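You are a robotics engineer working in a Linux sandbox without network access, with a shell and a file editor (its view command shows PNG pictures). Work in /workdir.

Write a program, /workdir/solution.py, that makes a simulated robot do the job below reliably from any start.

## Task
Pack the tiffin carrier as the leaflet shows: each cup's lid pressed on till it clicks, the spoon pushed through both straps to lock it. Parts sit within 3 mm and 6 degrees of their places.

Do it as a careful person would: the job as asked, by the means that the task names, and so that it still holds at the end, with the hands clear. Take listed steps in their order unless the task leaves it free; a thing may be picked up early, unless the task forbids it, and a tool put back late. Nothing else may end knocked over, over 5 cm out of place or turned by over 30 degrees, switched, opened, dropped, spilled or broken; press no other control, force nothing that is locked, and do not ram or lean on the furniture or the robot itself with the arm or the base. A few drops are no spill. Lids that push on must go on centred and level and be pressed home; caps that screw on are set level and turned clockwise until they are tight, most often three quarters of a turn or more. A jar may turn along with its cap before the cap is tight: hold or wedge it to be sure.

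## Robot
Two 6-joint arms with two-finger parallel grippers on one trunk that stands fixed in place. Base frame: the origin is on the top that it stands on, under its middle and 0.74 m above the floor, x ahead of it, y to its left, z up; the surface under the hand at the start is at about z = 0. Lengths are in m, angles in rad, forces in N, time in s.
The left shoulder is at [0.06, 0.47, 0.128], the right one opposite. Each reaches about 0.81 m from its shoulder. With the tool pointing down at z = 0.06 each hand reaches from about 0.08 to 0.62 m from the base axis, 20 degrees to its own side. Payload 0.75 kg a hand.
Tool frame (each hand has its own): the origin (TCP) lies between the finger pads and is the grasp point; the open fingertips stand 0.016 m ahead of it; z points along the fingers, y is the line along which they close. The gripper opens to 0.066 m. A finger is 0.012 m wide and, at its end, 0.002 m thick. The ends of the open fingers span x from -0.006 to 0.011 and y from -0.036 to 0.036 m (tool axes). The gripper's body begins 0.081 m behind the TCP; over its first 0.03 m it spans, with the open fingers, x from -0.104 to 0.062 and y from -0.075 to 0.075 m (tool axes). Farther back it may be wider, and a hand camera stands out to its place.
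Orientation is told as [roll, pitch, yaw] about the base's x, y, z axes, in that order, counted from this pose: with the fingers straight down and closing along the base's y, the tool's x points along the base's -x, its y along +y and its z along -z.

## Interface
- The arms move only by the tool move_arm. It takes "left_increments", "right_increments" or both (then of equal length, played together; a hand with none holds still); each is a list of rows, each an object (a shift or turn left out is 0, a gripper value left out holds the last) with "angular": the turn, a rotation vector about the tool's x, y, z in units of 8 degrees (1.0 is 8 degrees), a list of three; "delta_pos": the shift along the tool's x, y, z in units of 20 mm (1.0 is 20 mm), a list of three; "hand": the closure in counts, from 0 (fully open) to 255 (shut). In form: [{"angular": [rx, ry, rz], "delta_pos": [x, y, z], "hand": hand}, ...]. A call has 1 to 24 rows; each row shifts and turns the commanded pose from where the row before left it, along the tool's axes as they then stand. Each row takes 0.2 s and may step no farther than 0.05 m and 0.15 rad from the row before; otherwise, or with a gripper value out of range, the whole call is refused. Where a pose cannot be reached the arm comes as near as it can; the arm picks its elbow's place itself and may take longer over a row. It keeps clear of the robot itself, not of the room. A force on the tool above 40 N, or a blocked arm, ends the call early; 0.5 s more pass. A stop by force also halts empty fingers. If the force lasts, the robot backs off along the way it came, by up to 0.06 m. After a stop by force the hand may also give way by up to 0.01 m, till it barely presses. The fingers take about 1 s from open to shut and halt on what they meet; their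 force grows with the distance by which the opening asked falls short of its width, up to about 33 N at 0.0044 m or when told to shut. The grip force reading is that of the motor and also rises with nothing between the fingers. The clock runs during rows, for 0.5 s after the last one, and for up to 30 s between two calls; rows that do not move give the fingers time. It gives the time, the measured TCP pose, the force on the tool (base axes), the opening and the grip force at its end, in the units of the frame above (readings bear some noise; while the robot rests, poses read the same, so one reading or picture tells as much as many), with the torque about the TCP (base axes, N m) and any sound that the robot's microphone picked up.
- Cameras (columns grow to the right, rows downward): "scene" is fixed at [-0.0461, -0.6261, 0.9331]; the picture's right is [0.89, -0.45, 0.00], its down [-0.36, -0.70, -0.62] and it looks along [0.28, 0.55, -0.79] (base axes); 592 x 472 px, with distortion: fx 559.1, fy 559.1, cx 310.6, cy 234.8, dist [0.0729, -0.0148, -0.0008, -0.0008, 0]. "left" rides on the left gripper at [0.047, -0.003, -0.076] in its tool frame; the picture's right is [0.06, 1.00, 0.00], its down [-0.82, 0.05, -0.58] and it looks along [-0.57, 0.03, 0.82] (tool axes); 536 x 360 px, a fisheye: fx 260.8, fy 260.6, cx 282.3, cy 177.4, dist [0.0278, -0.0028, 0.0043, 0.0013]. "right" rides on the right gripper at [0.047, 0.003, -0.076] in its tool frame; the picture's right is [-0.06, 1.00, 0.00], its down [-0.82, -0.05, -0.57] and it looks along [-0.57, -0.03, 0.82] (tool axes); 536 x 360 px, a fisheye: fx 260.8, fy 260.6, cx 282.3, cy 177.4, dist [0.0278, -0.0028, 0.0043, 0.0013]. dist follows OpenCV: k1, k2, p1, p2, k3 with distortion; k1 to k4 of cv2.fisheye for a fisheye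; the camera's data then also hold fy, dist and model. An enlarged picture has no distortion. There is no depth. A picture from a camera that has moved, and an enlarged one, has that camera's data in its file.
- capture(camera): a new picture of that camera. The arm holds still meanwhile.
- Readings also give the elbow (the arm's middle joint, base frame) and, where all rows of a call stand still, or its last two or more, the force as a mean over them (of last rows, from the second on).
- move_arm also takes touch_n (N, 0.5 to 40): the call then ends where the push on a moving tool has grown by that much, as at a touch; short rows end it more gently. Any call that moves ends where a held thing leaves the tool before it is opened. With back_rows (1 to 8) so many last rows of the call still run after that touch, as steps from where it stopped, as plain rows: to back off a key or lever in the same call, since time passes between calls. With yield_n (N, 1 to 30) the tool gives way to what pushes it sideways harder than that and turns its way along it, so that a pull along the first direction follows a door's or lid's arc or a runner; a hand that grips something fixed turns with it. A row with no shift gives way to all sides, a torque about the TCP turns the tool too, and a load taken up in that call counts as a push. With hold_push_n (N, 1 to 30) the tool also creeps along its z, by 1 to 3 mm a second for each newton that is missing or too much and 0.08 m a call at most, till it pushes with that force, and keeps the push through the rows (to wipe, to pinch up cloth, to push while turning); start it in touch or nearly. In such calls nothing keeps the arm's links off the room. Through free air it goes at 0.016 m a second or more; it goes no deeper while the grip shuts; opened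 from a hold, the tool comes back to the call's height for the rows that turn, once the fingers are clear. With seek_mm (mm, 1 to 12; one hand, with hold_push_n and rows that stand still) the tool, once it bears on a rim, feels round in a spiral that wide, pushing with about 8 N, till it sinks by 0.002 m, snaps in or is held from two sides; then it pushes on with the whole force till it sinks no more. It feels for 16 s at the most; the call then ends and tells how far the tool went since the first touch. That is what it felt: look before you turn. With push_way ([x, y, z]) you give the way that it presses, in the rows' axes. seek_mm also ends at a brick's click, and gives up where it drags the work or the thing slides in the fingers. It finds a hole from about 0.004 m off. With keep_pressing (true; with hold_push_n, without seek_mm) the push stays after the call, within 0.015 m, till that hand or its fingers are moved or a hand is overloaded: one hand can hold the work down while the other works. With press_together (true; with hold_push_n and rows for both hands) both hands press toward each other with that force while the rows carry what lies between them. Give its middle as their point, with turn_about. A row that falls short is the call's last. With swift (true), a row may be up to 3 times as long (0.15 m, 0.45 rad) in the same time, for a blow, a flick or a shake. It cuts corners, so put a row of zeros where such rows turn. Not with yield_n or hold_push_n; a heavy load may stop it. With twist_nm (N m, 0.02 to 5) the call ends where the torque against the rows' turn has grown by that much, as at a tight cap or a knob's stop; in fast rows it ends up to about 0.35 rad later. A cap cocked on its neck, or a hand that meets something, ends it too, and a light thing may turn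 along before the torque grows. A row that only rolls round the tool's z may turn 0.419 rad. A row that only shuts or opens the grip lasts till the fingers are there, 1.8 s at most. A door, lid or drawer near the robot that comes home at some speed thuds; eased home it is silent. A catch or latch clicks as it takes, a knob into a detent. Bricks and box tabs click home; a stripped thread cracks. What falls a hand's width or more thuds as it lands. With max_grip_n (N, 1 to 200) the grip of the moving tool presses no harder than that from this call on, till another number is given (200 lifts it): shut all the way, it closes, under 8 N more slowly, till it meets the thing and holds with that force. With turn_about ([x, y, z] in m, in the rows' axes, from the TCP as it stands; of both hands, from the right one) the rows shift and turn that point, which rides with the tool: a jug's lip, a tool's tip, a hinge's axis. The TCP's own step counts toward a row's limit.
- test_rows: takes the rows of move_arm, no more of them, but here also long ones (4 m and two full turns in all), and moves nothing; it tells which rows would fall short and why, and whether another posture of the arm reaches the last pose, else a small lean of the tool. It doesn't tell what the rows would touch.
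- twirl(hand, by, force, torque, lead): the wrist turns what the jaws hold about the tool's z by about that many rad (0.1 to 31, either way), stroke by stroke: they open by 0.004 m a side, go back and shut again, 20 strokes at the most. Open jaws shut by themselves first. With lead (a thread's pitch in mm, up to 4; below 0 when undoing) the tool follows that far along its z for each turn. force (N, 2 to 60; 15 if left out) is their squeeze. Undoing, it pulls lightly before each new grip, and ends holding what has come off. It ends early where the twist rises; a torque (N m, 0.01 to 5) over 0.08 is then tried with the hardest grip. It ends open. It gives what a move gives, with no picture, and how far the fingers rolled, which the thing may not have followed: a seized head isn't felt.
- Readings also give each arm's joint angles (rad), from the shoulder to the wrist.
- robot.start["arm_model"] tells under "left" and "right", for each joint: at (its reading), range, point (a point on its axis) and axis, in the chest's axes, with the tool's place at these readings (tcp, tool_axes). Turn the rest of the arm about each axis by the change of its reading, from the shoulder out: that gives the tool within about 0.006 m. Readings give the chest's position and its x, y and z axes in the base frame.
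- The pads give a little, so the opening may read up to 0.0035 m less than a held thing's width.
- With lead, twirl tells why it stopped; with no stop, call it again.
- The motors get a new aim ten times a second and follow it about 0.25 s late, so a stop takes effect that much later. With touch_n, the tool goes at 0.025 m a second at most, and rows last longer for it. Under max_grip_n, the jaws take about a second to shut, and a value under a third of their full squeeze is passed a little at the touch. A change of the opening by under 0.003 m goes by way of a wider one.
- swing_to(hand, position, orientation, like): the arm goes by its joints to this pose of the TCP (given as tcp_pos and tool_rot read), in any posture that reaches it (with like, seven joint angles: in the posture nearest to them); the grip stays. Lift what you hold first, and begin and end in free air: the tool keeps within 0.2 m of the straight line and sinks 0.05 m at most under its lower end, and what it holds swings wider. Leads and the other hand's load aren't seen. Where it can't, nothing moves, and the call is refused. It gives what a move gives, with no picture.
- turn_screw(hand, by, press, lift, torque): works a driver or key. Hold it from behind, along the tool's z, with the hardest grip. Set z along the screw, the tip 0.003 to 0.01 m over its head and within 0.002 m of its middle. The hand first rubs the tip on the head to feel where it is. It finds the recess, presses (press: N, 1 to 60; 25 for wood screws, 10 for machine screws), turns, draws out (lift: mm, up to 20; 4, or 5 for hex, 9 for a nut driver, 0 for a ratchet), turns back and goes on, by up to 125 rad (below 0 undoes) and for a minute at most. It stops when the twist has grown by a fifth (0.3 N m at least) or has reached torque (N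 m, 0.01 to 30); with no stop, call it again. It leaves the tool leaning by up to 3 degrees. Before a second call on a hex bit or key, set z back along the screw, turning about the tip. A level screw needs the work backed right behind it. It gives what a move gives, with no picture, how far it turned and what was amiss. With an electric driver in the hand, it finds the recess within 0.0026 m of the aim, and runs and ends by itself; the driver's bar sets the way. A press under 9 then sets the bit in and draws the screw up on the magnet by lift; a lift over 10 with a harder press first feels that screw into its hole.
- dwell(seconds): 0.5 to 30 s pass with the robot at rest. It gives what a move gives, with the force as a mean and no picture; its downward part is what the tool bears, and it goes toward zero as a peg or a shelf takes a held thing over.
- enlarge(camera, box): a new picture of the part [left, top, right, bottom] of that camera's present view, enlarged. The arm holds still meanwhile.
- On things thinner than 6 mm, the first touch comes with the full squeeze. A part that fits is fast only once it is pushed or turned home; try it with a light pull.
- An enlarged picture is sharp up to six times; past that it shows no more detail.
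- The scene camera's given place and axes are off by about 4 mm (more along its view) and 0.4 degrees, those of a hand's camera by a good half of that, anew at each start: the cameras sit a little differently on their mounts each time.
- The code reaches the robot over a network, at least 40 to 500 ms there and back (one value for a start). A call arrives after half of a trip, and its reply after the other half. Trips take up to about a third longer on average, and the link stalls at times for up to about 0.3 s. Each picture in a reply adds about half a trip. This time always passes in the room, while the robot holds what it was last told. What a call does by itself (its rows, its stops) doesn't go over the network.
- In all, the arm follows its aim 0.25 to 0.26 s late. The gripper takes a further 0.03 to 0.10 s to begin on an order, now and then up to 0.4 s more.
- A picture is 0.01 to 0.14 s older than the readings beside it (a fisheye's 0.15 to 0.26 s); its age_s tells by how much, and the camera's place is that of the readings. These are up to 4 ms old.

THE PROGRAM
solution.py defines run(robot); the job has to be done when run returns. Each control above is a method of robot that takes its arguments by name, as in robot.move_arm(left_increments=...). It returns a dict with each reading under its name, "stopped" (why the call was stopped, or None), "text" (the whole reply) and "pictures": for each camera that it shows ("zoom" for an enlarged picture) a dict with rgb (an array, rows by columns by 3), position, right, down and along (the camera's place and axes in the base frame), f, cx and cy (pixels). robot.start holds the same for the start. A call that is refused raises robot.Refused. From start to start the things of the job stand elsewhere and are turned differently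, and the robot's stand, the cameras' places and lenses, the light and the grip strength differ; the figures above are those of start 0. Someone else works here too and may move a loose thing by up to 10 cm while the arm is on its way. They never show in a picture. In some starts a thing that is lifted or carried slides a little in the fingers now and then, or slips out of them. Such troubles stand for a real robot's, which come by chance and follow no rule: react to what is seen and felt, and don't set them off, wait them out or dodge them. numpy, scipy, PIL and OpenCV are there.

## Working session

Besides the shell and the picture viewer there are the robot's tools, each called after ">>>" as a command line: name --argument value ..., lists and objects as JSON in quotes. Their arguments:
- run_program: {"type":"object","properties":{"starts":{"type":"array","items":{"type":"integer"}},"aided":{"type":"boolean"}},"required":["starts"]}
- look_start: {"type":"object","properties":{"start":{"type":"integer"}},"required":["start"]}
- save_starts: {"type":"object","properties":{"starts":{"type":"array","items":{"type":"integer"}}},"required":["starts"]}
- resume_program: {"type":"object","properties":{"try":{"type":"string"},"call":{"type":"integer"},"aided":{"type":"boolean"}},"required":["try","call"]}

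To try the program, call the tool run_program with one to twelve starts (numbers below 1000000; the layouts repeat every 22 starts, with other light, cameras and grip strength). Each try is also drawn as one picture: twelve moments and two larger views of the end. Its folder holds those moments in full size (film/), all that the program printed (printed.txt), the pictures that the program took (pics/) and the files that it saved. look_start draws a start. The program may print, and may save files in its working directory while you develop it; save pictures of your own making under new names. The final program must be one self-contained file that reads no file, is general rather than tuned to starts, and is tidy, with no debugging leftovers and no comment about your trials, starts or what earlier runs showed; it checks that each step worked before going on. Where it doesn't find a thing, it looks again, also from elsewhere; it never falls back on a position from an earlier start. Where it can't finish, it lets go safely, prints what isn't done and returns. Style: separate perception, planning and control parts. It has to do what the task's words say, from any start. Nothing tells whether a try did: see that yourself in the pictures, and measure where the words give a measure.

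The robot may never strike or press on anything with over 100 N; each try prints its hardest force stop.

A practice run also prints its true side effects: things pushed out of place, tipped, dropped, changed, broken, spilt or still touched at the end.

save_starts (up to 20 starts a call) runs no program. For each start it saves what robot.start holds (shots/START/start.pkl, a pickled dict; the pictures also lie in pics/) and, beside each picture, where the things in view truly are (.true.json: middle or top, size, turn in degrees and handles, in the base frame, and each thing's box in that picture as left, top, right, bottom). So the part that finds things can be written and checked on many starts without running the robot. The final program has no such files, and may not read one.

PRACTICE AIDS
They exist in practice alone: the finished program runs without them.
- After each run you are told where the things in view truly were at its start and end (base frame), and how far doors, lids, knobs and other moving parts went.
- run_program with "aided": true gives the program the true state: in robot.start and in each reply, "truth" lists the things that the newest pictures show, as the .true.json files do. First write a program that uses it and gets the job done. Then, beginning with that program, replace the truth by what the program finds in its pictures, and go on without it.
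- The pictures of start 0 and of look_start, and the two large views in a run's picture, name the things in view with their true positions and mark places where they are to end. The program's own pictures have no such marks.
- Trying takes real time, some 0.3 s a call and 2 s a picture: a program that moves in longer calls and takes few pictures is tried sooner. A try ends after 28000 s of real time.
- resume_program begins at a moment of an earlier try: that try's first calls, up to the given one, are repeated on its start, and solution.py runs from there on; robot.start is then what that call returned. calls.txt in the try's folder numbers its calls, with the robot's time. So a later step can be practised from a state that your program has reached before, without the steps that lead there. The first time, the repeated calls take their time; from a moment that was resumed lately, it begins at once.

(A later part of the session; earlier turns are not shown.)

```bash
cd /workdir && cat src/80_*
```

```text
# ======================================================================================
# The job: handling one thing
# ======================================================================================

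FINGERTIPS = np.array([PAD + [0, 0.01, 0], PAD - [0, 0.01, 0]])


def view(x, y, yaw, lean=0):
    return pose([x, y, SAFE_HEIGHT], rot_z(yaw * DEG) @ rot_y(lean * DEG) @ TOOL_DOWN)


RESTS = {"left": view(0.30, 0.47, 35), "right": view(0.06, -0.88, -90)}
VIEWS = [("left", RESTS["left"]), ("right", view(0.36, -0.33, 35, 10)), ("right", view(0.28, -0.42, 0, 15)),
         ("left", view(0.24, 0.27, -105, 10)), ("left", view(0.36, 0.25, -20)), ("left", view(0.25, 0.45, 115, 10))]


class Handler:
    """Takes things and puts them down, looking before and after each step."""

    def __init__(self, robot):
        self.world = World(robot.start)
        self.eyes, self.planner = Eyes(robot, self.world), Planner(self.world)
        self.tracker = Tracker(self.eyes)
        self.arms = {limb: Arm(robot, self.world, limb) for limb in self.world.limbs.values()}
        self.limb, self.grasp = self.world.limbs["left"], None

    @property
    def arm(self):
        return self.arms[self.limb]

    def lift(self, limb):
        rise = self.planner.rise(limb)
        if rise:
            self.arms[limb].slide(raised(limb.pose(), rise))

    def approach(self, limb, goal, lowest=0):
        """Takes the tool through free air to where a straight way leads on to the goal."""
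        self.lift(limb)
        self.arms[limb].travel(self.planner.route(limb, goal, lowest))

    def park(self, *limbs):
        for limb in limbs:
            if deviation(limb.pose(), RESTS[limb.name], PALM.skin).max() > 0.04:
                self.approach(limb, RESTS[limb.name], SAFE_HEIGHT)

    def survey(self, wanted, least=0):
        """Looks over the table from ever more places, until the wanted things are found."""
        world = self.world
        self.park(self.limb, *self.arms)
        self.tracker.take_stock(self.eyes.overview())
        for count, (opening, (name, goal)) in enumerate(itertools.product((FULL_OPENING, 5 * MM), VIEWS)):
            limb = world.limbs[name]
            if count >= least and not set(wanted) & set(world.missing):
                break
            with suppress(Setback):
                self.approach(limb, goal, SAFE_HEIGHT)
                if not world.held_by(limb) and abs(limb.opening - opening) > 3 * MM:
                    self.arms[limb].grip(opening)
                self.tracker.take_stock(self.eyes.calibrate(limb))

    def seek(self, thing):
        """Looks for a missing thing near where it was, and then all over the table."""
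        eyes, world = self.eyes, self.world
        if thing in world.things:
            Search(eyes, eyes.hand_picture(self.limb)).run()
        if thing in world.things and thing in world.missing:
            Search(eyes, eyes.scene_picture(thing, margin=0.14)).run()
        if thing in world.missing:
            self.survey([thing])
        if thing in world.missing:
            raise Unfinished(f"the {thing.kind} is nowhere to be seen")

    def take(self, thing, transfer):
        def above(height):
            return raised(thing.pose() @ grasp.tool, height)

        self.park(*(limb for limb in self.arms if limb is not transfer.limb))
        limb, grasp = self.limb, self.grasp = transfer.limb, transfer.grasp
        arm, eyes, tracker = self.arm, self.eyes, self.tracker
        thing.turn(transfer.turn)
        hover = lookout(thing, above(0))
        self.approach(limb, hover)
        if norm(difference(limb.pose(), hover)[:3]) > 25 * MM:
            tracker.check_frame(eyes.scene_picture(tracker.frame, margin=0.08))
            arm.slide(hover, FAST / 2)
        if self.planner.gauge(limb, FULL_OPENING)(limb.joints) > FREE_AIR / 2:
            arm.grip(FULL_OPENING)
        picture = eyes.calibrate(limb)
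        tracker.recognise(picture, thing)
        tracker.review(picture, hover, thing)
        if deviation(lookout(thing, above(0)), hover, FINGERTIPS).max() > 15 * MM:
            raise Setback("it has been moved")
        if thing.kind in TIERS:
            tracker.check_lugs(picture, thing)
        arm.slide(above(27 * MM), opening=grasp.opening)
        tracker.recognise(eyes.hand_picture(limb), thing)
        arm.settle(above(25 * MM), FINGERTIPS, (2.5, 6))
        arm.slide(above(3 * MM))
        arm.settle(above(0), FINGERTIPS, (1, 1.5))
        arm.grip(0)
        if abs(limb.opening - grasp.width) > min(3 * MM, 0.6 * grasp.width):
            arm.grip(grasp.opening)
            self.world.loosen(thing, NUDGED)
            raise Setback("the fingers missed it")
        self.world.hand_over(thing, limb)
        self.world.loosen(thing, slip_of(thing) + spread(1, 1, 1, 1))

    def check_hold(self, thing):
        if self.limb.opening < 0.45 * self.grasp.width:
            self.world.lose(thing)
            raise Setback("it has slipped out of the fingers")

    def deliver(self, thing, seat):
        """Carries what is held to a seat and presses it on; unless it has to click, it is let go there."""
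        station = seat.station_of(thing)
        if station is None:
            self.lift(self.limb)
            self.check_hold(thing)
            self.eyes.measure([self.eyes.hand_picture(self.limb)], thing, slip_of(thing), 9 * slip_of(thing))
            turn, station = self.planner.turn_for(thing, self.grasp, seat), len(seat.way) - 1
            if turn is None:
                raise Setback("it cannot be put there as it sits in the hand")
            thing.turn(inverse(turn))
            self.approach(self.limb, seat.pose(station) @ inverse(thing.local))
            if thing.kind in TIERS:
                picture = self.eyes.scene_picture(thing)
                if self.eyes.measure([picture], thing, slip_of(thing)):
                    self.tracker.check_lugs(picture, thing)
        else:
            thing.turn(seat.nearest_turn(thing))
        self.arm.clicked = False
        self.lead_in(thing, seat, station)
        self.press_on(thing, seat)
        if seat.then:
            self.world.loosen(seat.base, SLID)
            self.world.pin(thing, seat.pose(), spread(0.2, 0.4, 0.5, 50), seat.base)
            self.world.hand_over(seat.base, thing)
        else:
            self.let_go(thing, seat)

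    def lead_in(self, thing, seat, station):
        """Leads what is held from station to station; where it snags or slides, it goes back by one."""
        def goal():
            return seat.pose(station) @ pose(seat.tight * shift * MM) @ inverse(thing.local)

        limb, arm = self.limb, self.arm
        shift, shifts, advanced = 0, itertools.cycle((1.2, -1.2, 0, 2.4, -2.4, 0)), False
        for _ in range(len(seat.way) + 12):
            if seat.then and arm.clicked:
                return
            self.check_hold(thing)
            if self.tracker.watch(limb, thing, seat) and (seat.miss(thing, station) < 4.5 * MM).all():
                arm.settle(goal(), carry(thing.local, thing.shape.skin), seat.aims[station], seat.direction(),
                           free=station > 0)
                if station == 0:
                    return
                station, advanced = station - 1, True
            elif advanced:
                station, advanced, shift = station + 1, False, next(shifts)
            else:
                station = min(station + 1, len(seat.way) - 1)
            arm.slide(goal(), 1.5 * SLOW, free=station > 0)
        raise Setback("it does not go in")

    def press_on(self, thing, seat):
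        arm, goal = self.arm, seat.pose() @ inverse(thing.local)
        for force in seat.forces:
            arm.press(goal, -UP * force)
            if arm.clicked:
                break
        if seat.then and not arm.clicked:
            arm.slide(seat.pose(2) @ inverse(thing.local))
            self.world.loosen(seat.base, SLID)
            raise Setback("it did not click")
        if seat.forces:
            arm.relax()

    def let_go(self, thing, seat):
        self.world.hand_over(thing, seat.base)
        self.arm.grip(self.grasp.release)
        self.arm.slide(raised(self.limb.pose(), 45 * MM))
        self.tracker.see_off(self.limb, thing, seat)

    def spot_for(self, thing):
        """A free spot on the table for a thing as it sits in the hand, or None."""
        spots = self.planner.spots(thing)
        return next((spot for spot in spots if self.planner.turn_for(thing, self.grasp, spot) is not None), None)

    def fill(self, seat, thing):
        """Brings a thing to its seat; after a setback it goes on from how things then stand."""
        spot, setbacks = None, 0
        for _ in range(18):
            seat = seat.then if seat.then and seat.base.bearer is thing else seat
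            try:
                if self.tracker.frame in self.world.missing:
                    self.seek(self.tracker.frame)
                elif thing in self.world.missing:
                    self.seek(thing)
                elif thing.bearer is self.limb:
                    if setbacks:
                        self.arm.grip(0)
                        self.check_hold(thing)
                    self.deliver(thing, (self.spot_for(thing) if setbacks > 2 else spot) or seat)
                elif seat.holds(thing):
                    return
                else:
                    transfer = self.planner.transfer(thing, seat)
                    self.take(thing, transfer)
                    spot, setbacks = None if transfer.seat is seat else transfer.seat, 0
            except Setback as setback:
                print(f"{thing.kind}: {setback}")
                setbacks += 1
        raise Unfinished(f"the {thing.kind} could not be brought to its place")

    def withdraw(self):
        """Sets down what is still held and takes both hands away."""
        for _ in range(3):
            with suppress(Setback):
                thing = self.world.held_by(self.limb)
                spot = thing and self.spot_for(thing)
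                if spot:
                    self.deliver(thing, spot)
                self.park(self.limb, *self.arms)


# ======================================================================================
# The job: the leaflet's steps
# ======================================================================================

class Packer:
    """Packs the carrier from the bottom up."""

    def __init__(self, handler):
        self.handler, self.world, self.frame = handler, handler.world, handler.tracker.frame
        self.to_do = ["rice tier", "empty tier", *["pickle cup"] * 3, *["lid"] * 3,
                      "empty tier", *["chutney cup"] * 3, *["lid"] * 3, "cover", "spoon"]

    def pick(self, kind):
        if not self.world.loose(kind):
            self.handler.seek(next(thing for thing in self.world.missing if thing.kind == kind))
        return min(self.world.loose(kind), key=lambda thing: distance(thing, self.frame.pose()))

    def put_next(self, seat):
        thing = self.pick(self.to_do[0])
        self.handler.fill(seat, thing)
        self.to_do.pop(0)
        return thing

    def lock_side(self):
        """The frame looks the same from both ends; the spoon's bowl goes where the arms reach better."""
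        spoon = self.pick("spoon")
        return min((0, np.pi), key=lambda side: self.handler.planner.effort(spoon, spoon_seat(self.frame, side)))

    def pack(self):
        self.handler.survey(list(self.world.missing), least=2)
        self.pick("frame")
        self.put_next(tier_seat(self.frame, 0))
        side = self.lock_side()
        bearings = np.add(CUP_BEARINGS, side)
        for level in (1, 2):
            dish = self.put_next(tier_seat(self.frame, level))
            cups = [self.put_next(cup_seat(dish, bearing)) for bearing in bearings]
            for cup, bearing in zip(cups, bearings):
                self.put_next(lid_seat(cup, dish, bearing))
        self.put_next(cover_seat(self.frame))
        self.put_next(spoon_seat(self.frame, side))


def run(robot):
    handler = Handler(robot)
    packer = Packer(handler)
    try:
        packer.pack()
    except (Setback, Unfinished) as reason:
        print(f"Not finished: {reason}. Not packed: {', '.join(packer.to_do)}.")
    handler.withdraw()
```

```bash
cd /workdir && cat src/40_* src/55_*
```

```text
# ======================================================================================
# Perception: the world model
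# ======================================================================================

STILL = spread(0, 0, 0, 0)
Match = namedtuple("Match", "fit slack")


class Thing:
    """A part or a camera, with its pose relative to its bearer: a limb, a thing or none."""

    def __init__(self, kind, local, bearer=None):
        self.kind, self.shape = kind, SHAPES.get(kind)
        self.local, self.bearer = local, bearer

    def pose(self):
        return base_of(self.bearer) @ self.local

    def goes_with(self, other):
        return other in (self, self.bearer) or isinstance(self.bearer, Thing) and self.bearer.goes_with(other)

    def turn(self, turn):
        self.local = self.local @ turn

    def correct(self, change):
        self.local = nudged(self.local, change)


def base_of(bearer):
    return np.eye(4) if bearer is None else bearer.pose()


def axes_of(bearer):
    """Turns a delta from the bearer's axes into the base's."""
    return np.kron(np.eye(2), base_of(bearer)[:3, :3])


def stacked(readings):
    rows, values, noises = zip(*readings)
    return np.concatenate(rows), np.concatenate(values), block_diag(*noises)


class World:
    """A Kalman filter over the poses of things and cameras and the errors of the limbs.

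    A thing that has gone missing stays among the things, as an obstacle, until it is found.
    """

    def __init__(self, start):
        self.things, self.slots, self.doubt = [], {}, np.zeros((0, 0))
        self.limbs = {name: self.enrol(Limb(name, start), Limb.DOUBT) for name in HANDS}
        self.clutter, self.ground = [], ConvexHull([*ring(0.05), self.limbs["left"].shoulder[:2, 3]])
        self.cameras = {}
        for name, data in start["pictures"].items():
            limb = self.limbs.get(name)
            camera = Thing("camera", inverse(base_of(limb)) @ camera_pose(data), limb)
            doubt = spread(2.3, 2.8, 0.25, 0.25) if limb else spread(5, 6, 0.45, 0.45)
            self.cameras[name] = self.enrol(camera, doubt)
        self.missing = [self.enrol(Thing(kind, pose()), np.zeros((6, 6)))
                        for kind, count in KIT.items() for _ in range(count)]

    def enrol(self, item, doubt):
        slot = self.slots[item] = slice(len(self.doubt), len(self.doubt) + len(doubt))
        self.doubt = np.pad(self.doubt, (0, len(doubt)))
        self.doubt[slot, slot] = doubt
        return item

    def known(self):
        return [thing for thing in self.things if not any(map(thing.goes_with, self.missing))]

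    def loose(self, kind):
        return [thing for thing in self.known() if thing.kind == kind and thing.bearer is None]

    def lose(self, thing):
        """Takes it that the thing is no longer where it was; if it was carried, it has fallen."""
        self.hand_over(thing, None)
        thing.local = levelled(thing.local, 0)
        self.missing.append(thing)

    def find(self, thing, place, doubt):
        """Takes a missing thing to be at this place, whatever was known of it before."""
        slot = self.slots[thing]
        self.doubt[slot] = self.doubt[:, slot] = 0
        self.doubt[slot, slot] = doubt
        thing.bearer, thing.local = None, place
        self.missing.remove(thing)
        self.ground = ConvexHull(np.r_[self.ground.points, carry(place, thing.shape.skin[::12])[:, :2]])
        if thing not in self.things:
            self.things.append(thing)
            if thing.kind == "spoon":
                self.clutter.append((SPOON_REST, levelled(place, 0)))

    def held_by(self, limb):
        return next((thing for thing in self.things if thing.bearer is limb), None)

    def slopes(self, item, origin):
        """How the item's delta about this origin depends on the state."""
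        if item is None:
            return np.zeros((6, len(self.doubt)))
        is_limb = isinstance(item, Limb)
        result = self.slopes(None if is_limb else item.bearer, origin)
        own = item.sensitivity() if is_limb else axes_of(item.bearer)
        result[:, self.slots[item]] = lever(origin - item.pose()[:3, 3]) @ own
        return result

    def surprise(self, rows, values, noise):
        return values @ np.linalg.solve(rows @ self.doubt @ rows.T + noise, values)

    def update(self, rows, values, noise):
        shared = rows @ self.doubt
        gain = np.linalg.solve(shared @ rows.T + noise, shared).T
        lessened = self.doubt - gain @ shared
        self.doubt = (lessened + lessened.T) / 2
        for item, slot in self.slots.items():
            item.correct(gain[slot] @ values)

    def loosen(self, thing, doubt):
        """Allows that the thing has moved on its bearer."""
        axes, slot = axes_of(thing.bearer), self.slots[thing]
        self.doubt[slot, slot] += axes.T @ doubt @ axes

    def unsettle(self, limb, angles):
        """Allows that the joints' offsets have changed by about these angles."""
        index = self.slots[limb].start + np.arange(6)
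        self.doubt[index, index] += np.square(angles)

    def pin(self, thing, place, doubt, reference=None):
        """Takes in that the thing stands at this place, as seen from the reference."""
        origin = thing.pose()[:3, 3]
        rows = self.slopes(thing, origin) - self.slopes(reference, origin)
        self.update(rows, difference(place, thing.pose()), doubt)

    def hand_over(self, thing, bearer):
        place = thing.pose()
        change = np.eye(len(self.doubt))
        change[self.slots[thing]] = axes_of(bearer).T @ (self.slopes(thing, place[:3, 3])
                                                         - self.slopes(bearer, place[:3, 3]))
        self.doubt = change @ self.doubt @ change.T
        thing.bearer, thing.local = bearer, inverse(base_of(bearer)) @ place

    def fixtures(self):
        return [(HEAD_POLE, pose())] + [limb.base() for limb in self.limbs.values()] + self.clutter


class Eyes:
    """Takes pictures and corrects the world model by them."""

    def __init__(self, robot, world):
        self.robot, self.world = robot, world
        self.scene_lens = Lens(robot.start["pictures"]["scene"])

    def hand_picture(self, limb):
        picture = Picture(self.robot.capture(camera=limb.name)["pictures"][limb.name], limb.name)
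        start = self.robot.start
        mount = inverse(Limb(limb.name, start).pose()) @ camera_pose(start["pictures"][limb.name])
        limb.read_pose(picture.read_pose @ inverse(mount))
        return picture

    def scene_tile(self, centre, width):
        size = self.scene_lens.size
        half = size / size[0] * np.clip(width, size[0] / 6, size[0]) / 2
        centre = np.clip(centre, half, size - half)
        corners = np.r_[centre - half, centre + half].round().astype(int)
        return self.robot.enlarge(camera="scene", box=corners.tolist())["pictures"]["zoom"]

    def scene_picture(self, *things, margin=0.03):
        """An enlarged view of these things."""
        lens, view = self.scene_lens, inverse(self.world.cameras["scene"].pose())
        points = np.concatenate([carry(view @ thing.pose(), thing.shape.skin) for thing in things])
        pixels = lens.project(points)
        extent = np.ptp(pixels, axis=0) + 2 * margin * lens.focal / points[:, 2].mean()
        centre = (pixels.min(axis=0) + pixels.max(axis=0)) / 2
        return Picture(self.scene_tile(centre, (extent / lens.size).max() * lens.size[0]), "scene")

    def overview(self):
        size = self.scene_lens.size
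        return Picture(mosaic([self.scene_tile(size * [u, v], 0.37 * size[0])
                               for u, v in itertools.product((0, 0.5, 1), repeat=2)]), "scene")

    def screens(self, picture, things=(), margin=-0.3 * MM):
        """What may hide these things in the picture."""
        world = self.world
        screens = [(*fixture, 3 * MM) for fixture in world.fixtures()]
        for name, limb in world.limbs.items():
            if name == picture.camera:
                screens += [(*link, 1.2 * MM) for link in limb.shapes() if link[0] is not PALM]
            else:
                screens += [(*link, 3 * MM) for link in limb.shapes()]
        return screens + [(t.shape, t.pose(), margin) for t in world.known() if t not in things]

    def outline(self, picture, thing):
        return visible_outline(thing.shape, thing.pose(), picture, self.world.cameras[picture.camera].pose(),
                               self.screens(picture, [thing]))

    def match(self, picture, anchor, samples, slack):
        """Fits edge samples that go with the anchor, which may have moved within the slack."""
        world, camera = self.world, self.world.cameras[picture.camera]
        origin = samples[:, 0].mean(axis=0)
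        slopes = world.slopes(anchor, origin) - world.slopes(camera, origin)
        shift = lever(origin - base_of(anchor)[:3, 3])
        return Fit(picture, camera.pose(), samples, origin,
                   slopes @ world.doubt @ slopes.T + shift @ slack @ shift.T)

    def reading(self, fit, anchor, blur=STILL):
        """Rows, values and noise for the filter; the blur is what the samples' own errors leave open."""
        camera = self.world.cameras[fit.picture.camera]
        slopes = self.world.slopes(anchor, fit.origin) - self.world.slopes(camera, fit.origin)
        floor = np.hypot(0.2, 0.4 * fit.pixel / MM)
        noise = np.eye(6) + fit.rows @ (blur + spread(floor, floor, 0.25, 0.2)) @ fit.rows.T
        return fit.rows @ slopes, fit.values, noise

    def best_fit(self, picture, thing, slacks):
        """Fits a thing with all that it bears, trying ever wider slacks while the fit is poor."""
        outlines = [self.outline(picture, part) for part in self.world.things if part.goes_with(thing)]
        samples = np.concatenate([outline for outline, _ in outlines])
        if len(samples) < 16 or max(share for _, share in outlines) < 0.15:
            return None
        best = Match(self.match(picture, thing, samples, STILL), slacks[0] if slacks else STILL)
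        for rank, slack in enumerate(slacks):
            fit = self.match(picture, thing, samples, slack)
            if fit.quality > (max(best.fit.quality + 0.08, 0.5) if rank else best.fit.quality + 0.03):
                best = Match(fit, slack)
            if best.fit.quality > 0.6:
                break
        return best

    def accept(self, matches, thing):
        """Takes in fits if they agree with each other and, within their slack, with the model."""
        world, doubt = self.world, self.world.doubt.copy()
        reading = stacked([self.reading(fit, thing) for fit, _ in matches])
        if world.surprise(*reading) > 6 + 4 * len(matches):
            world.loosen(thing, max((slack for _, slack in matches), key=np.trace))
        if world.surprise(*reading) > 40:
            world.doubt = doubt
            return False
        world.update(*reading)
        return True

    def measure(self, pictures, thing, *slacks):
        """Corrects the pose of a thing, which may have moved within the slacks before the pictures.

        Tells whether it is there, or None if the pictures cannot show that.
        """
        matches = list(filter(None, (self.best_fit(picture, thing, slacks) for picture in pictures)))
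        good = sorted((m for m in matches if m.fit.quality > 0.42), key=lambda m: -m.fit.quality)
        before = thing.pose()
        if not (good and (self.accept(good, thing) or self.accept(good[:1], thing))):
            return False if matches else None
        if len(slacks) > 1 and deviation(thing.pose(), before, thing.shape.skin).max() > 10 * MM:
            self.world.loosen(thing, slacks[0])
            return self.measure(pictures, thing)
        return True

    def calibrate(self, limb):
        """Takes a picture with a hand's camera and corrects that limb and the things around it."""
        picture = self.hand_picture(limb)
        self.check_mount(picture)
        self.align(picture)
        return picture

    def align(self, picture):
        """Finds where a hand's camera is from all the things that are roughly known."""
        limb = self.world.limbs[picture.camera]
        samples = np.concatenate([self.outline(picture, thing)[0] for thing in self.world.known()
                                  if not thing.goes_with(limb)] + [np.zeros((0, 4, 3))])
        if len(samples) > 30:
            fit = self.match(picture, None, samples, spread(2, 2, 0.1, 0.1))
            reading = self.reading(fit, None, spread(2, 2, 0.5, 0.5))
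            if fit.quality > 0.3 and self.world.surprise(*reading) < 30:
                self.world.update(*reading)

    def check_mount(self, picture):
        """Finds how a hand's camera sits from the fingers that it shows."""
        limb, camera = self.world.limbs[picture.camera], self.world.cameras[picture.camera]
        samples = np.concatenate([visible_outline(*finger, picture, camera.pose(), [])[0]
                                  for finger in limb.shapes()[3:]])
        blur = spread(0.2, 0.3, 0.3, 0.3)
        fit = self.match(picture, limb, samples, blur)
        reading = self.reading(fit, limb, blur)
        if fit.quality > 0.5 and self.world.surprise(*reading) < 30:
            self.world.update(*reading)


# ======================================================================================
# Perception: keeping track of things that may have moved
# ======================================================================================

SLID, NUDGED, TIPPED = spread(2, 0.1, 0.1, 0.5), spread(3, 0.1, 0.1, 3), spread(3, 2, 2.5, 3)
SHOVED, MOVED = spread(12, 0.1, 0.1, 8), spread(45, 0.1, 0.1, 15)


def slip_of(thing):
    """How far a held thing may slide and turn between the pads."""
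    shift = lever(thing.pose()[:3, 3] - carry(thing.bearer.pose(), PAD)) @ axes_of(thing.bearer)
    return shift @ np.diag(np.square([2 * MM, 0.5 * MM, 2 * MM, 4 * DEG, 4 * DEG, 2.5 * DEG])) @ shift.T


def play_of(part):
    """How far a part of the stack may slide at a touch."""
    return SLID / 25 if part.kind in (*TIERS, "cover") else SLID


def distance(thing, place):
    return norm(thing.pose()[:2, 3] - place[:2, 3])


class Tracker:
    """Checks that things are where the world model has them."""

    def __init__(self, eyes):
        self.eyes, self.world = eyes, eyes.world
        self.frame = next(thing for thing in self.world.missing if thing.kind == "frame")

    def take_bearings(self, picture, *without):
        """Refines the camera's pose together with the poses of the things on the table."""
        for thing in sorted(self.world.known(), key=lambda t: distance(t, picture.read_pose)):
            if thing.bearer is None and thing not in without:
                self.eyes.measure([picture], thing)

    def take_stock(self, picture):
        self.take_bearings(picture)
        Search(self.eyes, picture).run()

    def review(self, picture, place, without):
        """Checks the things around a place; one that is not seen counts as moved if it shows up elsewhere."""
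        world = self.world
        unseen = [thing for thing in world.known()
                  if thing.bearer is None and thing not in (without, self.frame) and distance(thing, place) < 0.15
                  and self.eyes.measure([picture], thing, NUDGED) is False]
        if unseen:
            world.missing += unseen
            Search(self.eyes, picture).run()
            world.missing = [thing for thing in world.missing if thing not in unseen]

    def recognise(self, picture, thing):
        """Makes sure of a thing that is about to be taken; the scene camera has the second word."""
        eyes = self.eyes
        if not (eyes.measure([picture], thing, NUDGED, SHOVED)
                or eyes.measure([eyes.scene_picture(thing)], thing, NUDGED)):
            self.world.lose(thing)
            raise Setback("it is not where it was")

    def check_lugs(self, picture, tier):
        """From afar a tier's lugs are easily mistaken; a close picture settles where they are."""
        scores = Search(self.eyes, picture).lug_scores(tier.kind, tier.pose(), self.eyes.screens(picture, [tier]))
        if scores.max() > scores[[-2, -1, 0, 1, 2]].max() + 1.3:
            tier.turn(LUG_TURNS[scores.argmax()])
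            self.world.loosen(tier, spread(1, 0, 0, 3))
            raise Setback("its lugs are elsewhere than they seemed")

    def check_frame(self, *pictures):
        """Follows the frame with all that is in it; tells whether it seems to stand upright."""
        world, frame = self.world, self.frame
        before = frame.pose()
        world.loosen(frame, NUDGED / 200)
        gone = self.eyes.measure(pictures, frame, NUDGED, TIPPED, SHOVED, MOVED) is False
        tilt = tilt_of(frame.pose())
        if tilt > 0.2 * DEG:
            world.loosen(frame, TIPPED)
            world.pin(frame, levelled(frame.pose(), 0), spread(50, 0.1, 0.05, 50))
        if gone and not any(thing.bearer is frame for thing in world.things):
            world.lose(frame)
            raise Setback("the frame is not where it was")
        if distance(frame, before) > 15 * MM:
            raise Setback("the frame has been moved")
        return tilt < 1.2 * DEG and not gone

    def neighbours(self, thing, seat):
        """The other parts that sit in the frame at about the seat's height."""
        return [part for part in self.world.things
                if part is not self.frame and part.goes_with(self.frame) and not part.goes_with(thing)
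                and part.bearer.kind != "lid" and abs(part.pose()[2, 3] - seat.pose()[2, 3]) < 40 * MM]

    def watch(self, limb, thing, seat):
        """Looks with two cameras at a thing near its seat; tells whether both are seen and in order."""
        eyes = self.eyes
        shown = [thing, self.frame] if seat.base else [thing]
        pictures = [eyes.hand_picture(limb), eyes.scene_picture(*shown)]
        slack = slip_of(thing) if thing.bearer is limb else TIPPED
        self.take_bearings(pictures[0], *shown)
        self.world.loosen(thing, slack / 200)
        seen = eyes.measure(pictures, thing, slack, 9 * slack)
        steady = seat.base is None or self.check_frame(*pictures)
        for part in self.neighbours(thing, seat) if seat.base else []:
            eyes.measure(pictures, part, play_of(part))
        return bool(seen and steady)

    def see_off(self, limb, thing, seat):
        """Looks at a thing that was let go; if it stands about level on its support, it does so exactly."""
        world = self.world
        world.loosen(thing, TIPPED / 4)
        for part in [self.frame, *self.neighbours(thing, seat)] if seat.base else []:
            world.loosen(part, play_of(part) / 9)
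        if not (self.watch(limb, thing, seat) or self.watch(limb, thing, seat)):
            raise Setback("it is not seen where it was put")
        thing.turn(seat.nearest_turn(thing))
        if seat.forces and seat.miss(thing)[1] < 4 * MM:
            nested = seat.base is self.frame and seat.miss(thing)[0] < 6 * MM
            world.pin(thing, seat.pose(), spread(0.6 if nested else 50, 0.3, 0.15, 50), seat.base)
```

```bash
cd /workdir && cat src/30_* src/50_*
```

```text
# ======================================================================================
# Perception: pictures and their edges
# ======================================================================================

def camera_pose(data):
    u, _, v = np.linalg.svd(np.array([data["right"], data["down"], data["along"]], float).T)
    return pose(data["position"], u @ v)


class Lens:
    """Maps between camera axes and pixels."""

    def __init__(self, data):
        self.focal = np.array([data["f"], data.get("fy", data["f"])])
        self.centre = np.array([data["cx"], data["cy"]]) - 0.5
        self.size = np.array(data["rgb"].shape[1::-1])
        self.model = data.get("model")
        self.dist = np.array(data.get("dist", np.zeros(5)), float)

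    def project(self, points):
        k = self.dist
        if self.model == "fisheye":
            radius = norm(points[..., :2]) + 1e-12
            angle = np.arctan2(radius, points[..., 2])
            a2 = np.minimum(angle ** 2, 2.5)
            gain = angle * (1 + a2 * (k[0] + a2 * (k[1] + a2 * (k[2] + a2 * k[3])))) / radius
            return points[..., :2] * gain[..., None] * self.focal + self.centre
        flat = points[..., :2] / np.maximum(points[..., 2:], 1e-3)
        if self.model:
            r2 = np.minimum((flat ** 2).sum(axis=-1, keepdims=True), 1.0)
            skew = k[[3, 2]]
            gain = 1 + r2 * (k[0] + r2 * (k[1] + r2 * k[4])) + 2 * (flat @ skew)[..., None]
            flat = flat * gain + r2 * skew
        return flat * self.focal + self.centre

    def rays(self, pixels):
        flat = ((np.asarray(pixels, float) - self.centre) / self.focal)[:, None]
        if self.model:
            undistort = cv2.fisheye.undistortPoints if self.model == "fisheye" else cv2.undistortPoints
            flat = undistort(flat, np.eye(3), self.dist)
        return np.c_[flat[:, 0], np.ones(len(flat))]

    def shows(self, pixels, border=4):
        inside = ((pixels > border) & (pixels < self.size - 1 - border)).all(axis=-1)
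        if self.model == "fisheye":
            inside &= norm((pixels - self.centre) / self.focal) < 1.08
        return inside


def sample(image, pixels):
    """Bilinear values of an image at a list of pixels."""
    pixels = np.clip(pixels, 0, np.array(image.shape[1::-1]) - 1.001)
    (u, v), (a, b) = pixels.astype(int).T, (pixels % 1).T
    return ((image[v, u].T * (1 - a) + image[v, u + 1].T * a) * (1 - b)
            + (image[v + 1, u].T * (1 - a) + image[v + 1, u + 1].T * a) * b).T


class Picture:
    """A picture from the named camera, with its edge points, their normals and weights."""

    def __init__(self, data, camera):
        self.camera, self.rgb = camera, data["rgb"]
        self.lens, self.read_pose = Lens(data), camera_pose(data)
        smooth = cv2.GaussianBlur(self.rgb.astype(np.float32), (0, 0), 0.9)
        gx, gy = cv2.Scharr(smooth, -1, 1, 0) / 32, cv2.Scharr(smooth, -1, 0, 1) / 32
        xx, xy, yy = ((a * b).sum(axis=2) for a, b in ((gx, gx), (gx, gy), (gy, gy)))
        slope = np.sqrt((xx + yy + np.hypot(xx - yy, 2 * xy)) / 2)
        grain = max(0.3, np.percentile(slope[slope > 0][::7], 35))
        rows, columns = np.nonzero(slope > 2 * grain)
        angles = np.arctan2(2 * xy[rows, columns], (xx - yy)[rows, columns]) / 2
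        spots, normals = np.c_[columns, rows], np.c_[np.cos(angles), np.sin(angles)]
        here = slope[rows, columns]
        far_back, back, ahead, far_ahead = (sample(slope, spots + normals * d) for d in (-3, -1, 1, 3))
        weights = np.minimum(1, (here - np.minimum(far_back, far_ahead)) / (4 * grain))
        keep = (here > back) & (here >= ahead) & (weights > 0.35)
        offsets = (ahead - back)[keep] / (2 * (2 * here - ahead - back)[keep])
        self.normals, self.weights = normals[keep], weights[keep]
        self.spots = spots[keep] + self.normals * offsets[:, None]
        self.tree = cKDTree(self.spots)


def mosaic(tiles):
    """One picture made of enlarged parts of the same view."""
    focal = min(tile["f"] for tile in tiles)
    lenses = [Lens(tile) for tile in tiles]
    low = np.min([-lens.centre / lens.focal for lens in lenses], axis=0) * focal
    high = np.max([(lens.size - lens.centre) / lens.focal for lens in lenses], axis=0) * focal
    size = tuple((high - low).astype(int).tolist())
    total, weight = 0, 1e-6
    for tile, lens in zip(tiles, lenses):
        scale = focal / tile["f"]
        warp = np.c_[np.eye(2) * scale, -low - lens.centre * scale]
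        ramps = [np.clip(np.minimum(np.arange(n), np.arange(n)[::-1]) - 2, 0, 30) for n in lens.size]
        share = cv2.warpAffine(np.outer(ramps[1], ramps[0]).astype(np.float32), warp, size)[..., None]
        total = total + share * cv2.warpAffine(tile["rgb"], warp, size, flags=cv2.INTER_CUBIC)
        weight = weight + share
    return {**tiles[0], "rgb": (total / weight).round().astype(np.uint8),
            "f": focal, "cx": 0.5 - low[0], "cy": 0.5 - low[1]}


class EdgeMap:
    """A grid that tells how well an edge of each direction is borne out at each place."""

    BINS = 12

    def __init__(self, spots, normals, weights, low, high, cell):
        self.low, self.cell = low, cell
        self.size = np.maximum(2, ((high - low) / cell).astype(int) + 2)
        inside = np.flatnonzero(((spots > low) & (spots < high)).all(axis=1))
        inside = inside[np.argsort(weights[inside])]
        u, v = ((spots[inside] - low) / cell + 0.5).astype(int).T
        grid = np.zeros((self.BINS, self.size[1], self.size[0]), np.float32)
        grid[self.bin_of(normals[inside]), v, u] = weights[inside]
        self.grid = np.maximum(grid, 0.7 * np.maximum(np.roll(grid, 1, 0), np.roll(grid, -1, 0)))
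        for layer in self.grid:
            layer[:] = np.minimum(1, 2.1 * cv2.GaussianBlur(layer, (0, 0), 0.9))
            layer -= 0.7 * cv2.blur(layer, (13, 13))
            layer[[0, -1]] = layer[:, [0, -1]] = 0

    def bin_of(self, normals):
        turns = np.arctan2(normals[..., 1], normals[..., 0]) / np.pi
        return np.rint(turns * self.BINS).astype(int) % self.BINS

    def support(self, spots, normals):
        cells = np.clip(((spots - self.low) / self.cell + 0.5).astype(np.int32), 0, self.size - 1)
        return self.grid[self.bin_of(normals), cells[..., 1], cells[..., 0]]

    def sweep(self, offsets, normals):
        """The mean support of a flat template, for its origin in every cell."""
        total = np.zeros(self.grid.shape[1:], np.float32)
        height, width = total.shape
        for (u, v), k in zip(np.rint(offsets / self.cell).astype(int), self.bin_of(normals)):
            if abs(u) < width and abs(v) < height:
                total[max(0, -v):height - max(0, v), max(0, -u):width - max(0, u)] += \
                    self.grid[k, max(0, v):height + min(0, v), max(0, u):width + min(0, u)]
        return total / len(offsets)


# ======================================================================================
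# Perception: fitting outlines
# ======================================================================================

def placed(samples, place):
    samples = samples @ place[:3, :3].T
    samples[:, 0] += place[:3, 3]
    return samples


def unscreened(samples, picture, camera, screens):
    """The samples that the picture shows past the screens: shapes with their poses and margins."""
    samples = samples[picture.lens.shows(picture.lens.project(carry(inverse(camera), samples[:, 0])))]
    for screen, where, margin in screens:
        if len(samples):
            back = inverse(where)
            samples = samples[~screen.hides(carry(back, camera[:3, 3]), carry(back, samples[:, 0]), margin)]
    return samples


def visible_outline(shape, place, picture, camera, screens):
    """The edge samples of a placed shape that the picture shows, and their share of its outline."""
    eye = carry(inverse(place), camera[:3, 3])
    pixel = max(norm(eye - shape.centre), 0.05) / picture.lens.focal[0]
    samples = shape.outline(eye, np.clip(4 * pixel, 2 * MM, 5 * MM), pixel < 0.65 * MM)
    shown = unscreened(placed(samples, place), picture, camera, screens)
    return shown, len(shown) / max(1, len(samples))


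class Fit:
    """Finds the delta, about an origin, that lays edge samples onto a picture's edges.

    `quality` is the share of samples that met an edge. `rows @ delta = values` is what
    the picture says, scaled to unit noise; only so many samples count as independent.
    """

    INDEPENDENT = 20

    def __init__(self, picture, camera, samples, origin, doubt):
        self.picture, self.view = picture, inverse(camera)
        self.samples, self.origin = samples, origin
        self.doubt = doubt + spread(0.05, 0.05, 0.02, 0.02)
        self.pixel = np.median(norm(samples[:, 0] - camera[:3, 3])) / picture.lens.focal[0]
        self.tolerance = np.hypot(0.6, 0.25 * MM / self.pixel)
        self.delta = np.zeros(6)
        self.search()
        self.refine()

    def projection(self, delta):
        """Pixels, outward normals and the pixels' derivatives by the delta."""
        def project(points):
            return self.picture.lens.project(carry(self.view, points))
        rot = rot_of(delta[3:])
        arms = (self.samples[:, 0] - self.origin) @ rot.T
        points = self.origin + delta[:3] + arms
        pixels = project(points)
        by_shift = np.stack([project(points + e * 1e-6) - pixels for e in np.eye(3)], axis=2) / 1e-6
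        tangents = np.einsum("nij,nj->ni", by_shift, self.samples[:, 1] @ rot.T)
        outward = np.einsum("nij,nj->ni", by_shift, self.samples[:, 2:].sum(axis=1) @ rot.T)
        normals = unit(tangents[:, ::-1] * [1, -1])
        normals *= np.where((normals * outward).sum(axis=1) < 0, -1, 1)[:, None]
        return pixels, normals, np.concatenate([by_shift, np.cross(arms[:, None], by_shift)], axis=2)

    def search(self):
        """Tries deltas drawn from the doubt, narrowing down on ever finer edge maps."""
        random = np.random.default_rng(0)
        root = np.linalg.cholesky(self.doubt)
        some = random.permutation(len(self.samples))[:220]
        pixels, normals, slopes = (a[some] for a in self.projection(self.delta))
        across = np.einsum("ni,nij->nj", normals, slopes) @ root
        powers, axes = np.linalg.eigh(across.T @ across / len(across))
        reach = np.sqrt(np.maximum(powers, 1e-9))
        if reach[-1] < 0.7 * self.tolerance:
            return
        root = root @ axes
        low = np.maximum(pixels.min(axis=0) - 6 * reach[-1] - 12, -12)
        high = np.minimum(pixels.max(axis=0) + 6 * reach[-1] + 12, self.picture.lens.size + 12)
        finest = 1.5 * self.tolerance
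        cell, best = max(finest, reach[-1] / 4), np.zeros(6)
        trials = np.r_[[best], 1.4 * random.normal(size=(1500, 6))]
        for _ in range(8):
            edges = EdgeMap(self.picture.spots, self.picture.normals, self.picture.weights, low, high, cell)
            for width in (1.0, 0.5):
                moved = pixels + ((trials - best) @ (slopes @ root).reshape(-1, 6).T).reshape(len(trials), -1, 2)
                scores = edges.support(moved, normals).mean(axis=1) - 0.004 * (trials ** 2).sum(axis=1)
                elite = trials[np.argsort(-scores)[:24]]
                steps = random.normal(size=(480, 6)) * np.minimum(0.6, width * cell / reach)
                trials = np.r_[elite, np.repeat(elite, 20, axis=0) + steps]
            best = trials[0]
            self.delta = root @ best
            if cell <= finest:
                break
            cell = max(finest, cell / 1.7)
            pixels, normals, slopes = (a[some] for a in self.projection(self.delta))

    def offsets(self, pixels, normals, window):
        """The distance along each normal to the nearest edge of like direction, or inf."""
        picture = self.picture
        gaps, found = picture.tree.query(pixels, k=8, distance_upper_bound=window + 0.7)
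        found = np.minimum(found, len(picture.spots) - 1)
        alike = abs(np.einsum("nkj,nj->nk", picture.normals[found], normals)) > 0.92
        costs = np.where(alike, gaps + 2 * self.tolerance * (1 - picture.weights[found]), np.inf)
        chosen = found[np.arange(len(found)), costs.argmin(axis=1)]
        along = ((picture.spots[chosen] - pixels) * normals).sum(axis=1)
        return np.where(np.isfinite(costs.min(axis=1)), along, np.inf), picture.weights[chosen]

    def refine(self):
        """Robust least squares, with the outline's apparent swelling as a seventh unknown."""
        prior = np.zeros((7, 7))
        prior[:6, :6] = np.linalg.inv(self.doubt)
        prior[6, 6] = (0.5 * self.tolerance) ** -2
        state = np.r_[self.delta, 0]
        for window in np.array([4, 3, 3, 2.5, 2.5]) * self.tolerance:
            pixels, normals, slopes = self.projection(state[:6])
            offsets, strengths = self.offsets(pixels + normals * state[6], normals, window)
            met = np.isfinite(offsets)
            design = np.c_[np.einsum("ni,nij->nj", normals, slopes), np.ones(len(met))][met]
            weights = strengths[met] / (self.tolerance ** 2 + offsets[met] ** 2) / (1 + met.sum() / self.INDEPENDENT)
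            information = design.T @ (design * weights[:, None])
            pull = design.T @ (weights * offsets[met]) + information @ state
            state = np.linalg.solve(information + prior, pull)
        self.delta = state[:6]
        self.hits = (abs(offsets) < 1.6 * self.tolerance) * np.minimum(1, 1.5 * strengths)
        self.quality = self.hits.mean()
        coupling = information[:6, 6] / (information[6, 6] + prior[6, 6])
        powers, axes = np.linalg.eigh(information[:6, :6] - np.outer(coupling, information[6, :6]))
        roots = np.sqrt(np.maximum(powers, 1e-3))
        self.rows = axes.T * roots[:, None]
        self.values = axes.T @ (pull[:6] - coupling * pull[6]) / roots


# ======================================================================================
# Perception: finding things whose place is not known
#
# A thing's level edges at a few heights are swept over the picture's edges as seen from
# above. Each peak is then tested by its colour and by a fit of the whole outline.
# ======================================================================================

Sighting = namedtuple("Sighting", "score kind place fit")
TABLE = np.array([[-0.15, -0.7], [0.95, 1.0]])
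RIMS = {"frame": [9.3, 5.2], "rice tier": [62], "empty tier": [62], "pickle cup": [32],
        "chutney cup": [32], "lid": [8.8], "cover": [9], "spoon": [0], "leaflet": [0, 260], "rack": [39, 190]}
SWEPT_YAWS = {"spoon": np.arange(0, 360, 4) * DEG, "leaflet": np.arange(-40, 40, 1) * DEG,
              "rack": np.arange(-40, 40, 1.5) * DEG}
IN_GLARE = {"rice tier": "empty tier", "pickle cup": "lid", "chutney cup": "lid"}
LUGGED = ("frame", "cover", *TIERS)
LUG_TURNS = [pose(rot=rot_z(yaw * DEG)) for yaw in (*range(0, 90, 2), *range(-90, 0, 2))]
FACES = {"rice tier": (45, 55), "empty tier": (45, 55), "pickle cup": (25, 24), "chutney cup": (25, 24),
         "lid": (22, 9), "cover": (55, 9), "frame": (55, 5)}


def peaks(scores, distance, count):
    """The columns and rows of the highest local maxima."""
    highest = cv2.dilate(scores, np.ones((2 * distance + 1,) * 2))
    rows, columns = np.nonzero((scores >= highest) & (scores > 0.08))
    return np.c_[columns, rows][np.argsort(-scores[rows, columns])[:count]]


def disc(radius, height, least=0.0):
    """Points spread evenly over a level disc, or over its outer part."""
    share = np.linspace(least, 1, 90) ** 0.5
    angles = 2.4 * np.arange(90)
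    return np.c_[radius * share * np.cos(angles), radius * share * np.sin(angles), 0 * share + height] * MM


class Search:
    """Looks for the missing things in one picture."""

    def __init__(self, eyes, picture):
        self.eyes, self.world, self.picture = eyes, eyes.world, picture
        self.camera = self.world.cameras[picture.camera].pose()

    def run(self, floor=0):
        """Takes in the best sightings first; each of them then hides the edges that it explains."""
        world, readings = self.world, []
        sightings = [self.sighting(kind, place) for kind in sorted({thing.kind for thing in world.missing})
                     for place in self.candidates(kind, floor) if self.has_colour(kind, place)]
        for _, kind, place, _ in sorted((s for s in sightings if s.score > 0), key=lambda s: -s.score):
            wanted = [thing for thing in world.missing if thing.kind == kind]
            rivals = self.rivals(kind, place)
            again = wanted and all(t.kind == IN_GLARE.get(kind) for t in rivals) and self.verify(kind, place, rivals)
            if again and again.score > 0:
                world.missing += rivals
                thing = min(wanted, key=lambda t: norm(t.pose()[:3, 3] - place[:3, 3]))
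                height, tilt = (6, 2) if kind == "spoon" else (0.1, 0.05)
                world.find(thing, place, spread(200, height, tilt, 1 if kind in ROUND else 30))
                readings.append(self.eyes.reading(again.fit, thing))
        if readings:
            world.update(*stacked(readings))

    def pixels(self, points):
        return self.picture.lens.project(carry(inverse(self.camera), points))

    def from_above(self, height):
        """The picture's edge points, with normals and weights, as if they all lay at this height."""
        picture, eye = self.picture, self.camera[:3, 3]
        rays = [picture.lens.rays(spots) @ self.camera[:3, :3].T
                for spots in (picture.spots, picture.spots + picture.normals[:, ::-1] * [1, -1])]
        spots, ahead = (eye[:2] + ray[:, :2] * (height - eye[2]) / np.minimum(ray[:, 2:], -1e-3) for ray in rays)
        return spots, unit(ahead - spots)[:, ::-1] * [1, -1], picture.weights

    def candidates(self, kind, floor):
        shape, yaws = SHAPES[kind], SWEPT_YAWS.get(kind, [0])
        floor += 12 * MM * (kind == "spoon")
        cell = 3.5 * MM if kind in SWEPT_YAWS else max(1.6 * MM, shape.high[1] / 30)
        solids = [s for s in shape.solids if s.drawn and (kind in SWEPT_YAWS or isinstance(s, Tube))]
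        samples = np.concatenate([solid.edges(3 * cell) for solid in solids])
        layers = [(EdgeMap(*self.from_above(floor + height * MM), *TABLE, cell),
                   samples[(abs(samples[:, 0, 2] - height * MM) < 1.5 * MM) & (abs(samples[:, 1, 2]) < 0.1)])
                  for height in RIMS[kind]]
        best = best_yaw = 0
        for yaw in yaws:
            turned = [(edges, rim[::1 + len(rim) // 70] @ rot_z(yaw).T) for edges, rim in layers]
            scores = np.mean([edges.sweep(rim[:, 0, :2], np.cross(rim[:, 1], UP)) for edges, rim in turned], axis=0)
            best, best_yaw = np.maximum(best, scores), np.where(scores > best, yaw, best_yaw)
        return [pose([*(TABLE[0] + cell * np.array([u, v])), floor], rot_z(best_yaw[v, u]))
                for u, v in peaks(best, 4, 8 if kind in SWEPT_YAWS else 60 if kind in ROUND else 16)]

    def colour(self, points):
        """Redness, yellowness and brightness, as logarithms; glare leaves only a part in full colour."""
        points = unscreened(points[:, None], self.picture, self.camera, self.eyes.screens(self.picture))[:, 0]
        if len(points) < 10:
            return np.full(3, np.nan)
        red, green, blue = sample(self.picture.rgb, self.pixels(points)).T + 4
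        return np.log([*np.percentile([red / green, green / blue], 90, axis=1), np.median(red + green + blue)])

    def has_colour(self, kind, place):
        if kind not in FACES:
            return True
        red, yellow, bright = self.colour(carry(place, disc(*FACES[kind])))
        if kind == "pickle cup":
            return red > 0.2
        if kind == "chutney cup":
            return red < 0 and yellow > 0.32
        if kind == "rice tier":
            return 0 < red < 0.45 and yellow > 0.34
        grey = abs(red) < 0.17 and yellow < 0.3
        return grey and (kind != "lid" or bright > self.colour(carry(place, disc(55, 0, 0.5)))[2] + 0.15)

    def rivals(self, kind, place):
        """The known things that leave no room for this one."""
        core = carry(place, SHAPES[kind].centre + 0.8 * (SHAPES[kind].skin - SHAPES[kind].centre))
        return [thing for thing in self.world.known()
                if thing.bearer is None and thing.shape.gap_to(carry(inverse(thing.pose()), core), MM) <= 0]

    def sighting(self, kind, place):
        """The best score and place among the yaws at which the lugs or straps are best borne out."""
        if kind not in LUGGED:
            return self.verify(kind, place)
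        scores = self.lug_scores(kind, place, [])
        tops = np.flatnonzero((scores >= np.roll(scores, 1)) & (scores >= np.roll(scores, -1)))
        return max((self.verify(kind, place @ LUG_TURNS[k]) for k in tops[np.argsort(-scores[tops])[:3]]),
                   key=lambda sighting: sighting.score)

    def lug_scores(self, kind, place, screens):
        """How well the picture bears out the lugs or straps at each of the turns."""
        picture, shape = self.picture, SHAPES[kind]
        fittings = [solid for solid in shape.solids if isinstance(solid, Hull)]
        pixel = norm(carry(place, shape.centre) - self.camera[:3, 3]) / picture.lens.focal[0]
        centre, reach = self.pixels(carry(place, shape.centre)), 1.6 * shape.radius / pixel
        edges = EdgeMap(picture.spots, picture.normals, picture.weights, centre - reach, centre + reach,
                        max(1, (2.5 if kind == "frame" else 1.2) * MM / pixel))

        def support(option):
            eye = carry(inverse(option), self.camera[:3, 3])
            samples = unscreened(placed(shape.outline(eye, 3 * MM, False, fittings), option),
                                 picture, self.camera, screens)
            spots, ahead = (self.pixels(samples[:, 0] + samples[:, 1] * d) for d in (0, MM))
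            return (edges.support(spots, (ahead - spots)[:, ::-1] * [1, -1]) - 0.05).sum()

        return np.array([support(place @ turn) for turn in LUG_TURNS])

    def verify(self, kind, place, rivals=()):
        """How well the picture bears out a thing there (above zero if it does), with the fitted place."""
        screens = self.eyes.screens(self.picture, rivals, 2 * MM)
        samples, share = visible_outline(SHAPES[kind], place, self.picture, self.camera, screens)
        if len(samples) < 16 or share < 0.4:
            return Sighting(-1, kind, place, None)
        fit = Fit(self.picture, self.camera, samples, place[:3, 3], spread(3, 0.1, 0.5, 2))
        telling = fit.hits[carry(inverse(place), samples[:, 0])[:, 0] > (41 * MM if kind == "spoon" else -1)]
        quality = min(fit.quality, 1.2 * telling.sum() / max(20, len(telling)))
        score = quality - (0.43 if kind == "rack" else 0.55) - 0.2 * (1 - share)
        return Sighting(score, kind, nudged(place, fit.delta * [1, 1, 0, 0, 0, 1]), fit)
```

```bash
cd /workdir && export OMP_NUM_THREADS=1 OPENBLAS_NUM_THREADS=1 && cat tools/build.sh && cat tools/worlds.py && cat exp/q5.py && cat exp/full.py && cat tools/sub.py && ls tools exp
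```

```text
#!/bin/bash
# build.sh final | build.sh [experiment.py]
cd /workdir
if [ "$1" = final ]; then cat src/*.py > solution.py; else cat src/*.py tools/dev.py ${1:-exp/full.py} > solution.py; fi
python3 -m py_compile solution.py && wc -l solution.py
# caches what the survey finds on each layout, for the kinematic stand-in
exec(open('/workdir/exp/f1.py').read().split("def one")[0])
_v=Search.verify; SC=[]
def v(s,kind,place):
    r=_v(s,kind,place)
    if kind=='rack': SC.append(r.score)
    return r
Search.verify=v
def one(s):
    d=SV(s); w,e=setup(d); T=Tracker(e); pic=Picture(d['mosaic'],'scene'); SC.clear(); T.take_stock(pic); out=[]
    def st():
        r=w.loose('rack'); out.append((('%.2f:'%max(SC) if SC else '')+('%d,%d,%.0f'%(*r[0].pose()[:2,3]*1e3,yaw_of(r[0].pose())/DEG) if r else '-'))+' m%d'%len(w.missing)); SC.clear()
    st()
    for k in (0,4,5,3,2):
        rep,name,data=d['views'][k]
        for l in w.limbs.values(): l.read(rep); w.unsettle(l,np.full(6,.002))
        pic=Picture(data,name); e.check_mount(pic); e.align(pic); T.take_stock(pic)
        if k in (4,5): st()
    pickle.dump(dict(start=d['start'],things=[(t.kind,t.pose()) for t in w.things]),open(f'/tmp/world{s}.pkl','wb'))
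    print(s,[t.kind for t in w.missing],'z %.1f'%(w.loose('spoon')[0].pose()[2,3]*1e3),out,flush=True)
if __name__=='__main__': Pool(2).map(one,[int(a) for a in sys.argv[1:]] or LAY,1)
exec(open('/workdir/exp/f1.py').read().split("def one")[0])
def one(s):
    d=SV(s); w,e=setup(d); T=Tracker(e); out=[]
    def feats(pic,k):
        T.take_stock(pic); S=Search(e,pic); tr=[truth_pose(t) for t in d['truth'] if KIND.get(t['name'],t['name']) in FACES]
        off=[(t.pose()[:3,3],t.pose()[:3,3]-P[:3,3]) for t in w.known() for kk,P in tr if kk==t.kind and distance(t,P)<.025]
        places=[(t.kind,t.pose()) for t in w.known() if t.kind in FACES]
        for kk,P in tr:
            if all(norm(p[:3,3]-P[:3,3])>.025 for _,p in places): places.append((kk,pose(min(off,key=lambda o:norm(o[0]-P[:3,3]))[1])@P))
        for kk,P in places:
            scr=e.screens(pic,[t for t in w.known() if distance(t,P)<.01])
            o,share=visible_outline(SHAPES[kk],P,pic,S.camera,scr)
            if share<.6 or len(o)<25: continue
            f=Fit(pic,S.camera,o,P[:3,3],spread(3,.1,.5,2))
            if f.quality<.45: continue
            pts=unscreened(carry(nudged(P,f.delta),disc(*FACES[kk]))[:,None],pic,S.camera,scr)[:,0]
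            out_=unscreened(carry(nudged(P,f.delta),disc(55,0,.5))[:,None],pic,S.camera,scr)[:,0]
            if len(pts)>10: out.append((s,k,kk,f.quality,sample(pic.rgb,S.pixels(pts))+4,sample(pic.rgb,S.pixels(out_))+4))
    feats(Picture(d['mosaic'],'scene'),-1)
    for k,(rep,name,data) in enumerate(d['views']):
        for l in w.limbs.values(): l.read(rep); w.unsettle(l,np.full(6,.002))
        pic=Picture(data,name); e.check_mount(pic); e.align(pic); feats(pic,k)
    return out
pickle.dump(sum(Pool(2).map(one,LAY+[44,45,51,57,61,62,63,64,47,56,65,66],1),[]),open('/tmp/col.pkl','wb'))
body=run
def run(robot): dev_run(robot,body)
def sub(f,a,b):
    import glob; f=glob.glob('/workdir/src/%s*'%f)[0] if len(f)==2 else f
    s=open(f).read(); assert s.count(a)==1,(f,s.count(a),a); open(f,'w').write(s.replace(a,b))
exp:
an1.py
an2.py
an3.py
an4.py
an5.py
base.py
cam.py
e1.py
e2.py
errm.py
errm2.py
f1.py
f2.py
f3.py
f4.py
f5.py
f6.py
f7.py
f8.py
f9.py
fing.py
full.py
geo.pkl
geo.py
geo1.py
geo2.py
geo3.py
kin.py
obs.pkl
p1.py
p2.py
p3.py
p4.py
p5.py
p6.py
p7.py
p8.py
pnp.pkl
pnp.py
q1.py
q2.py
q3.py
q4.py
q5.py
q6.py
rice.py
short.py
sv.py
w1.py
w2.py
y1.py

tools:
build.sh
dev.py
fake.py
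fsum.sh
lib.py
mont.py
pics.py
replay.py
snap.py
sub.py
surveys.py
worlds.py
```

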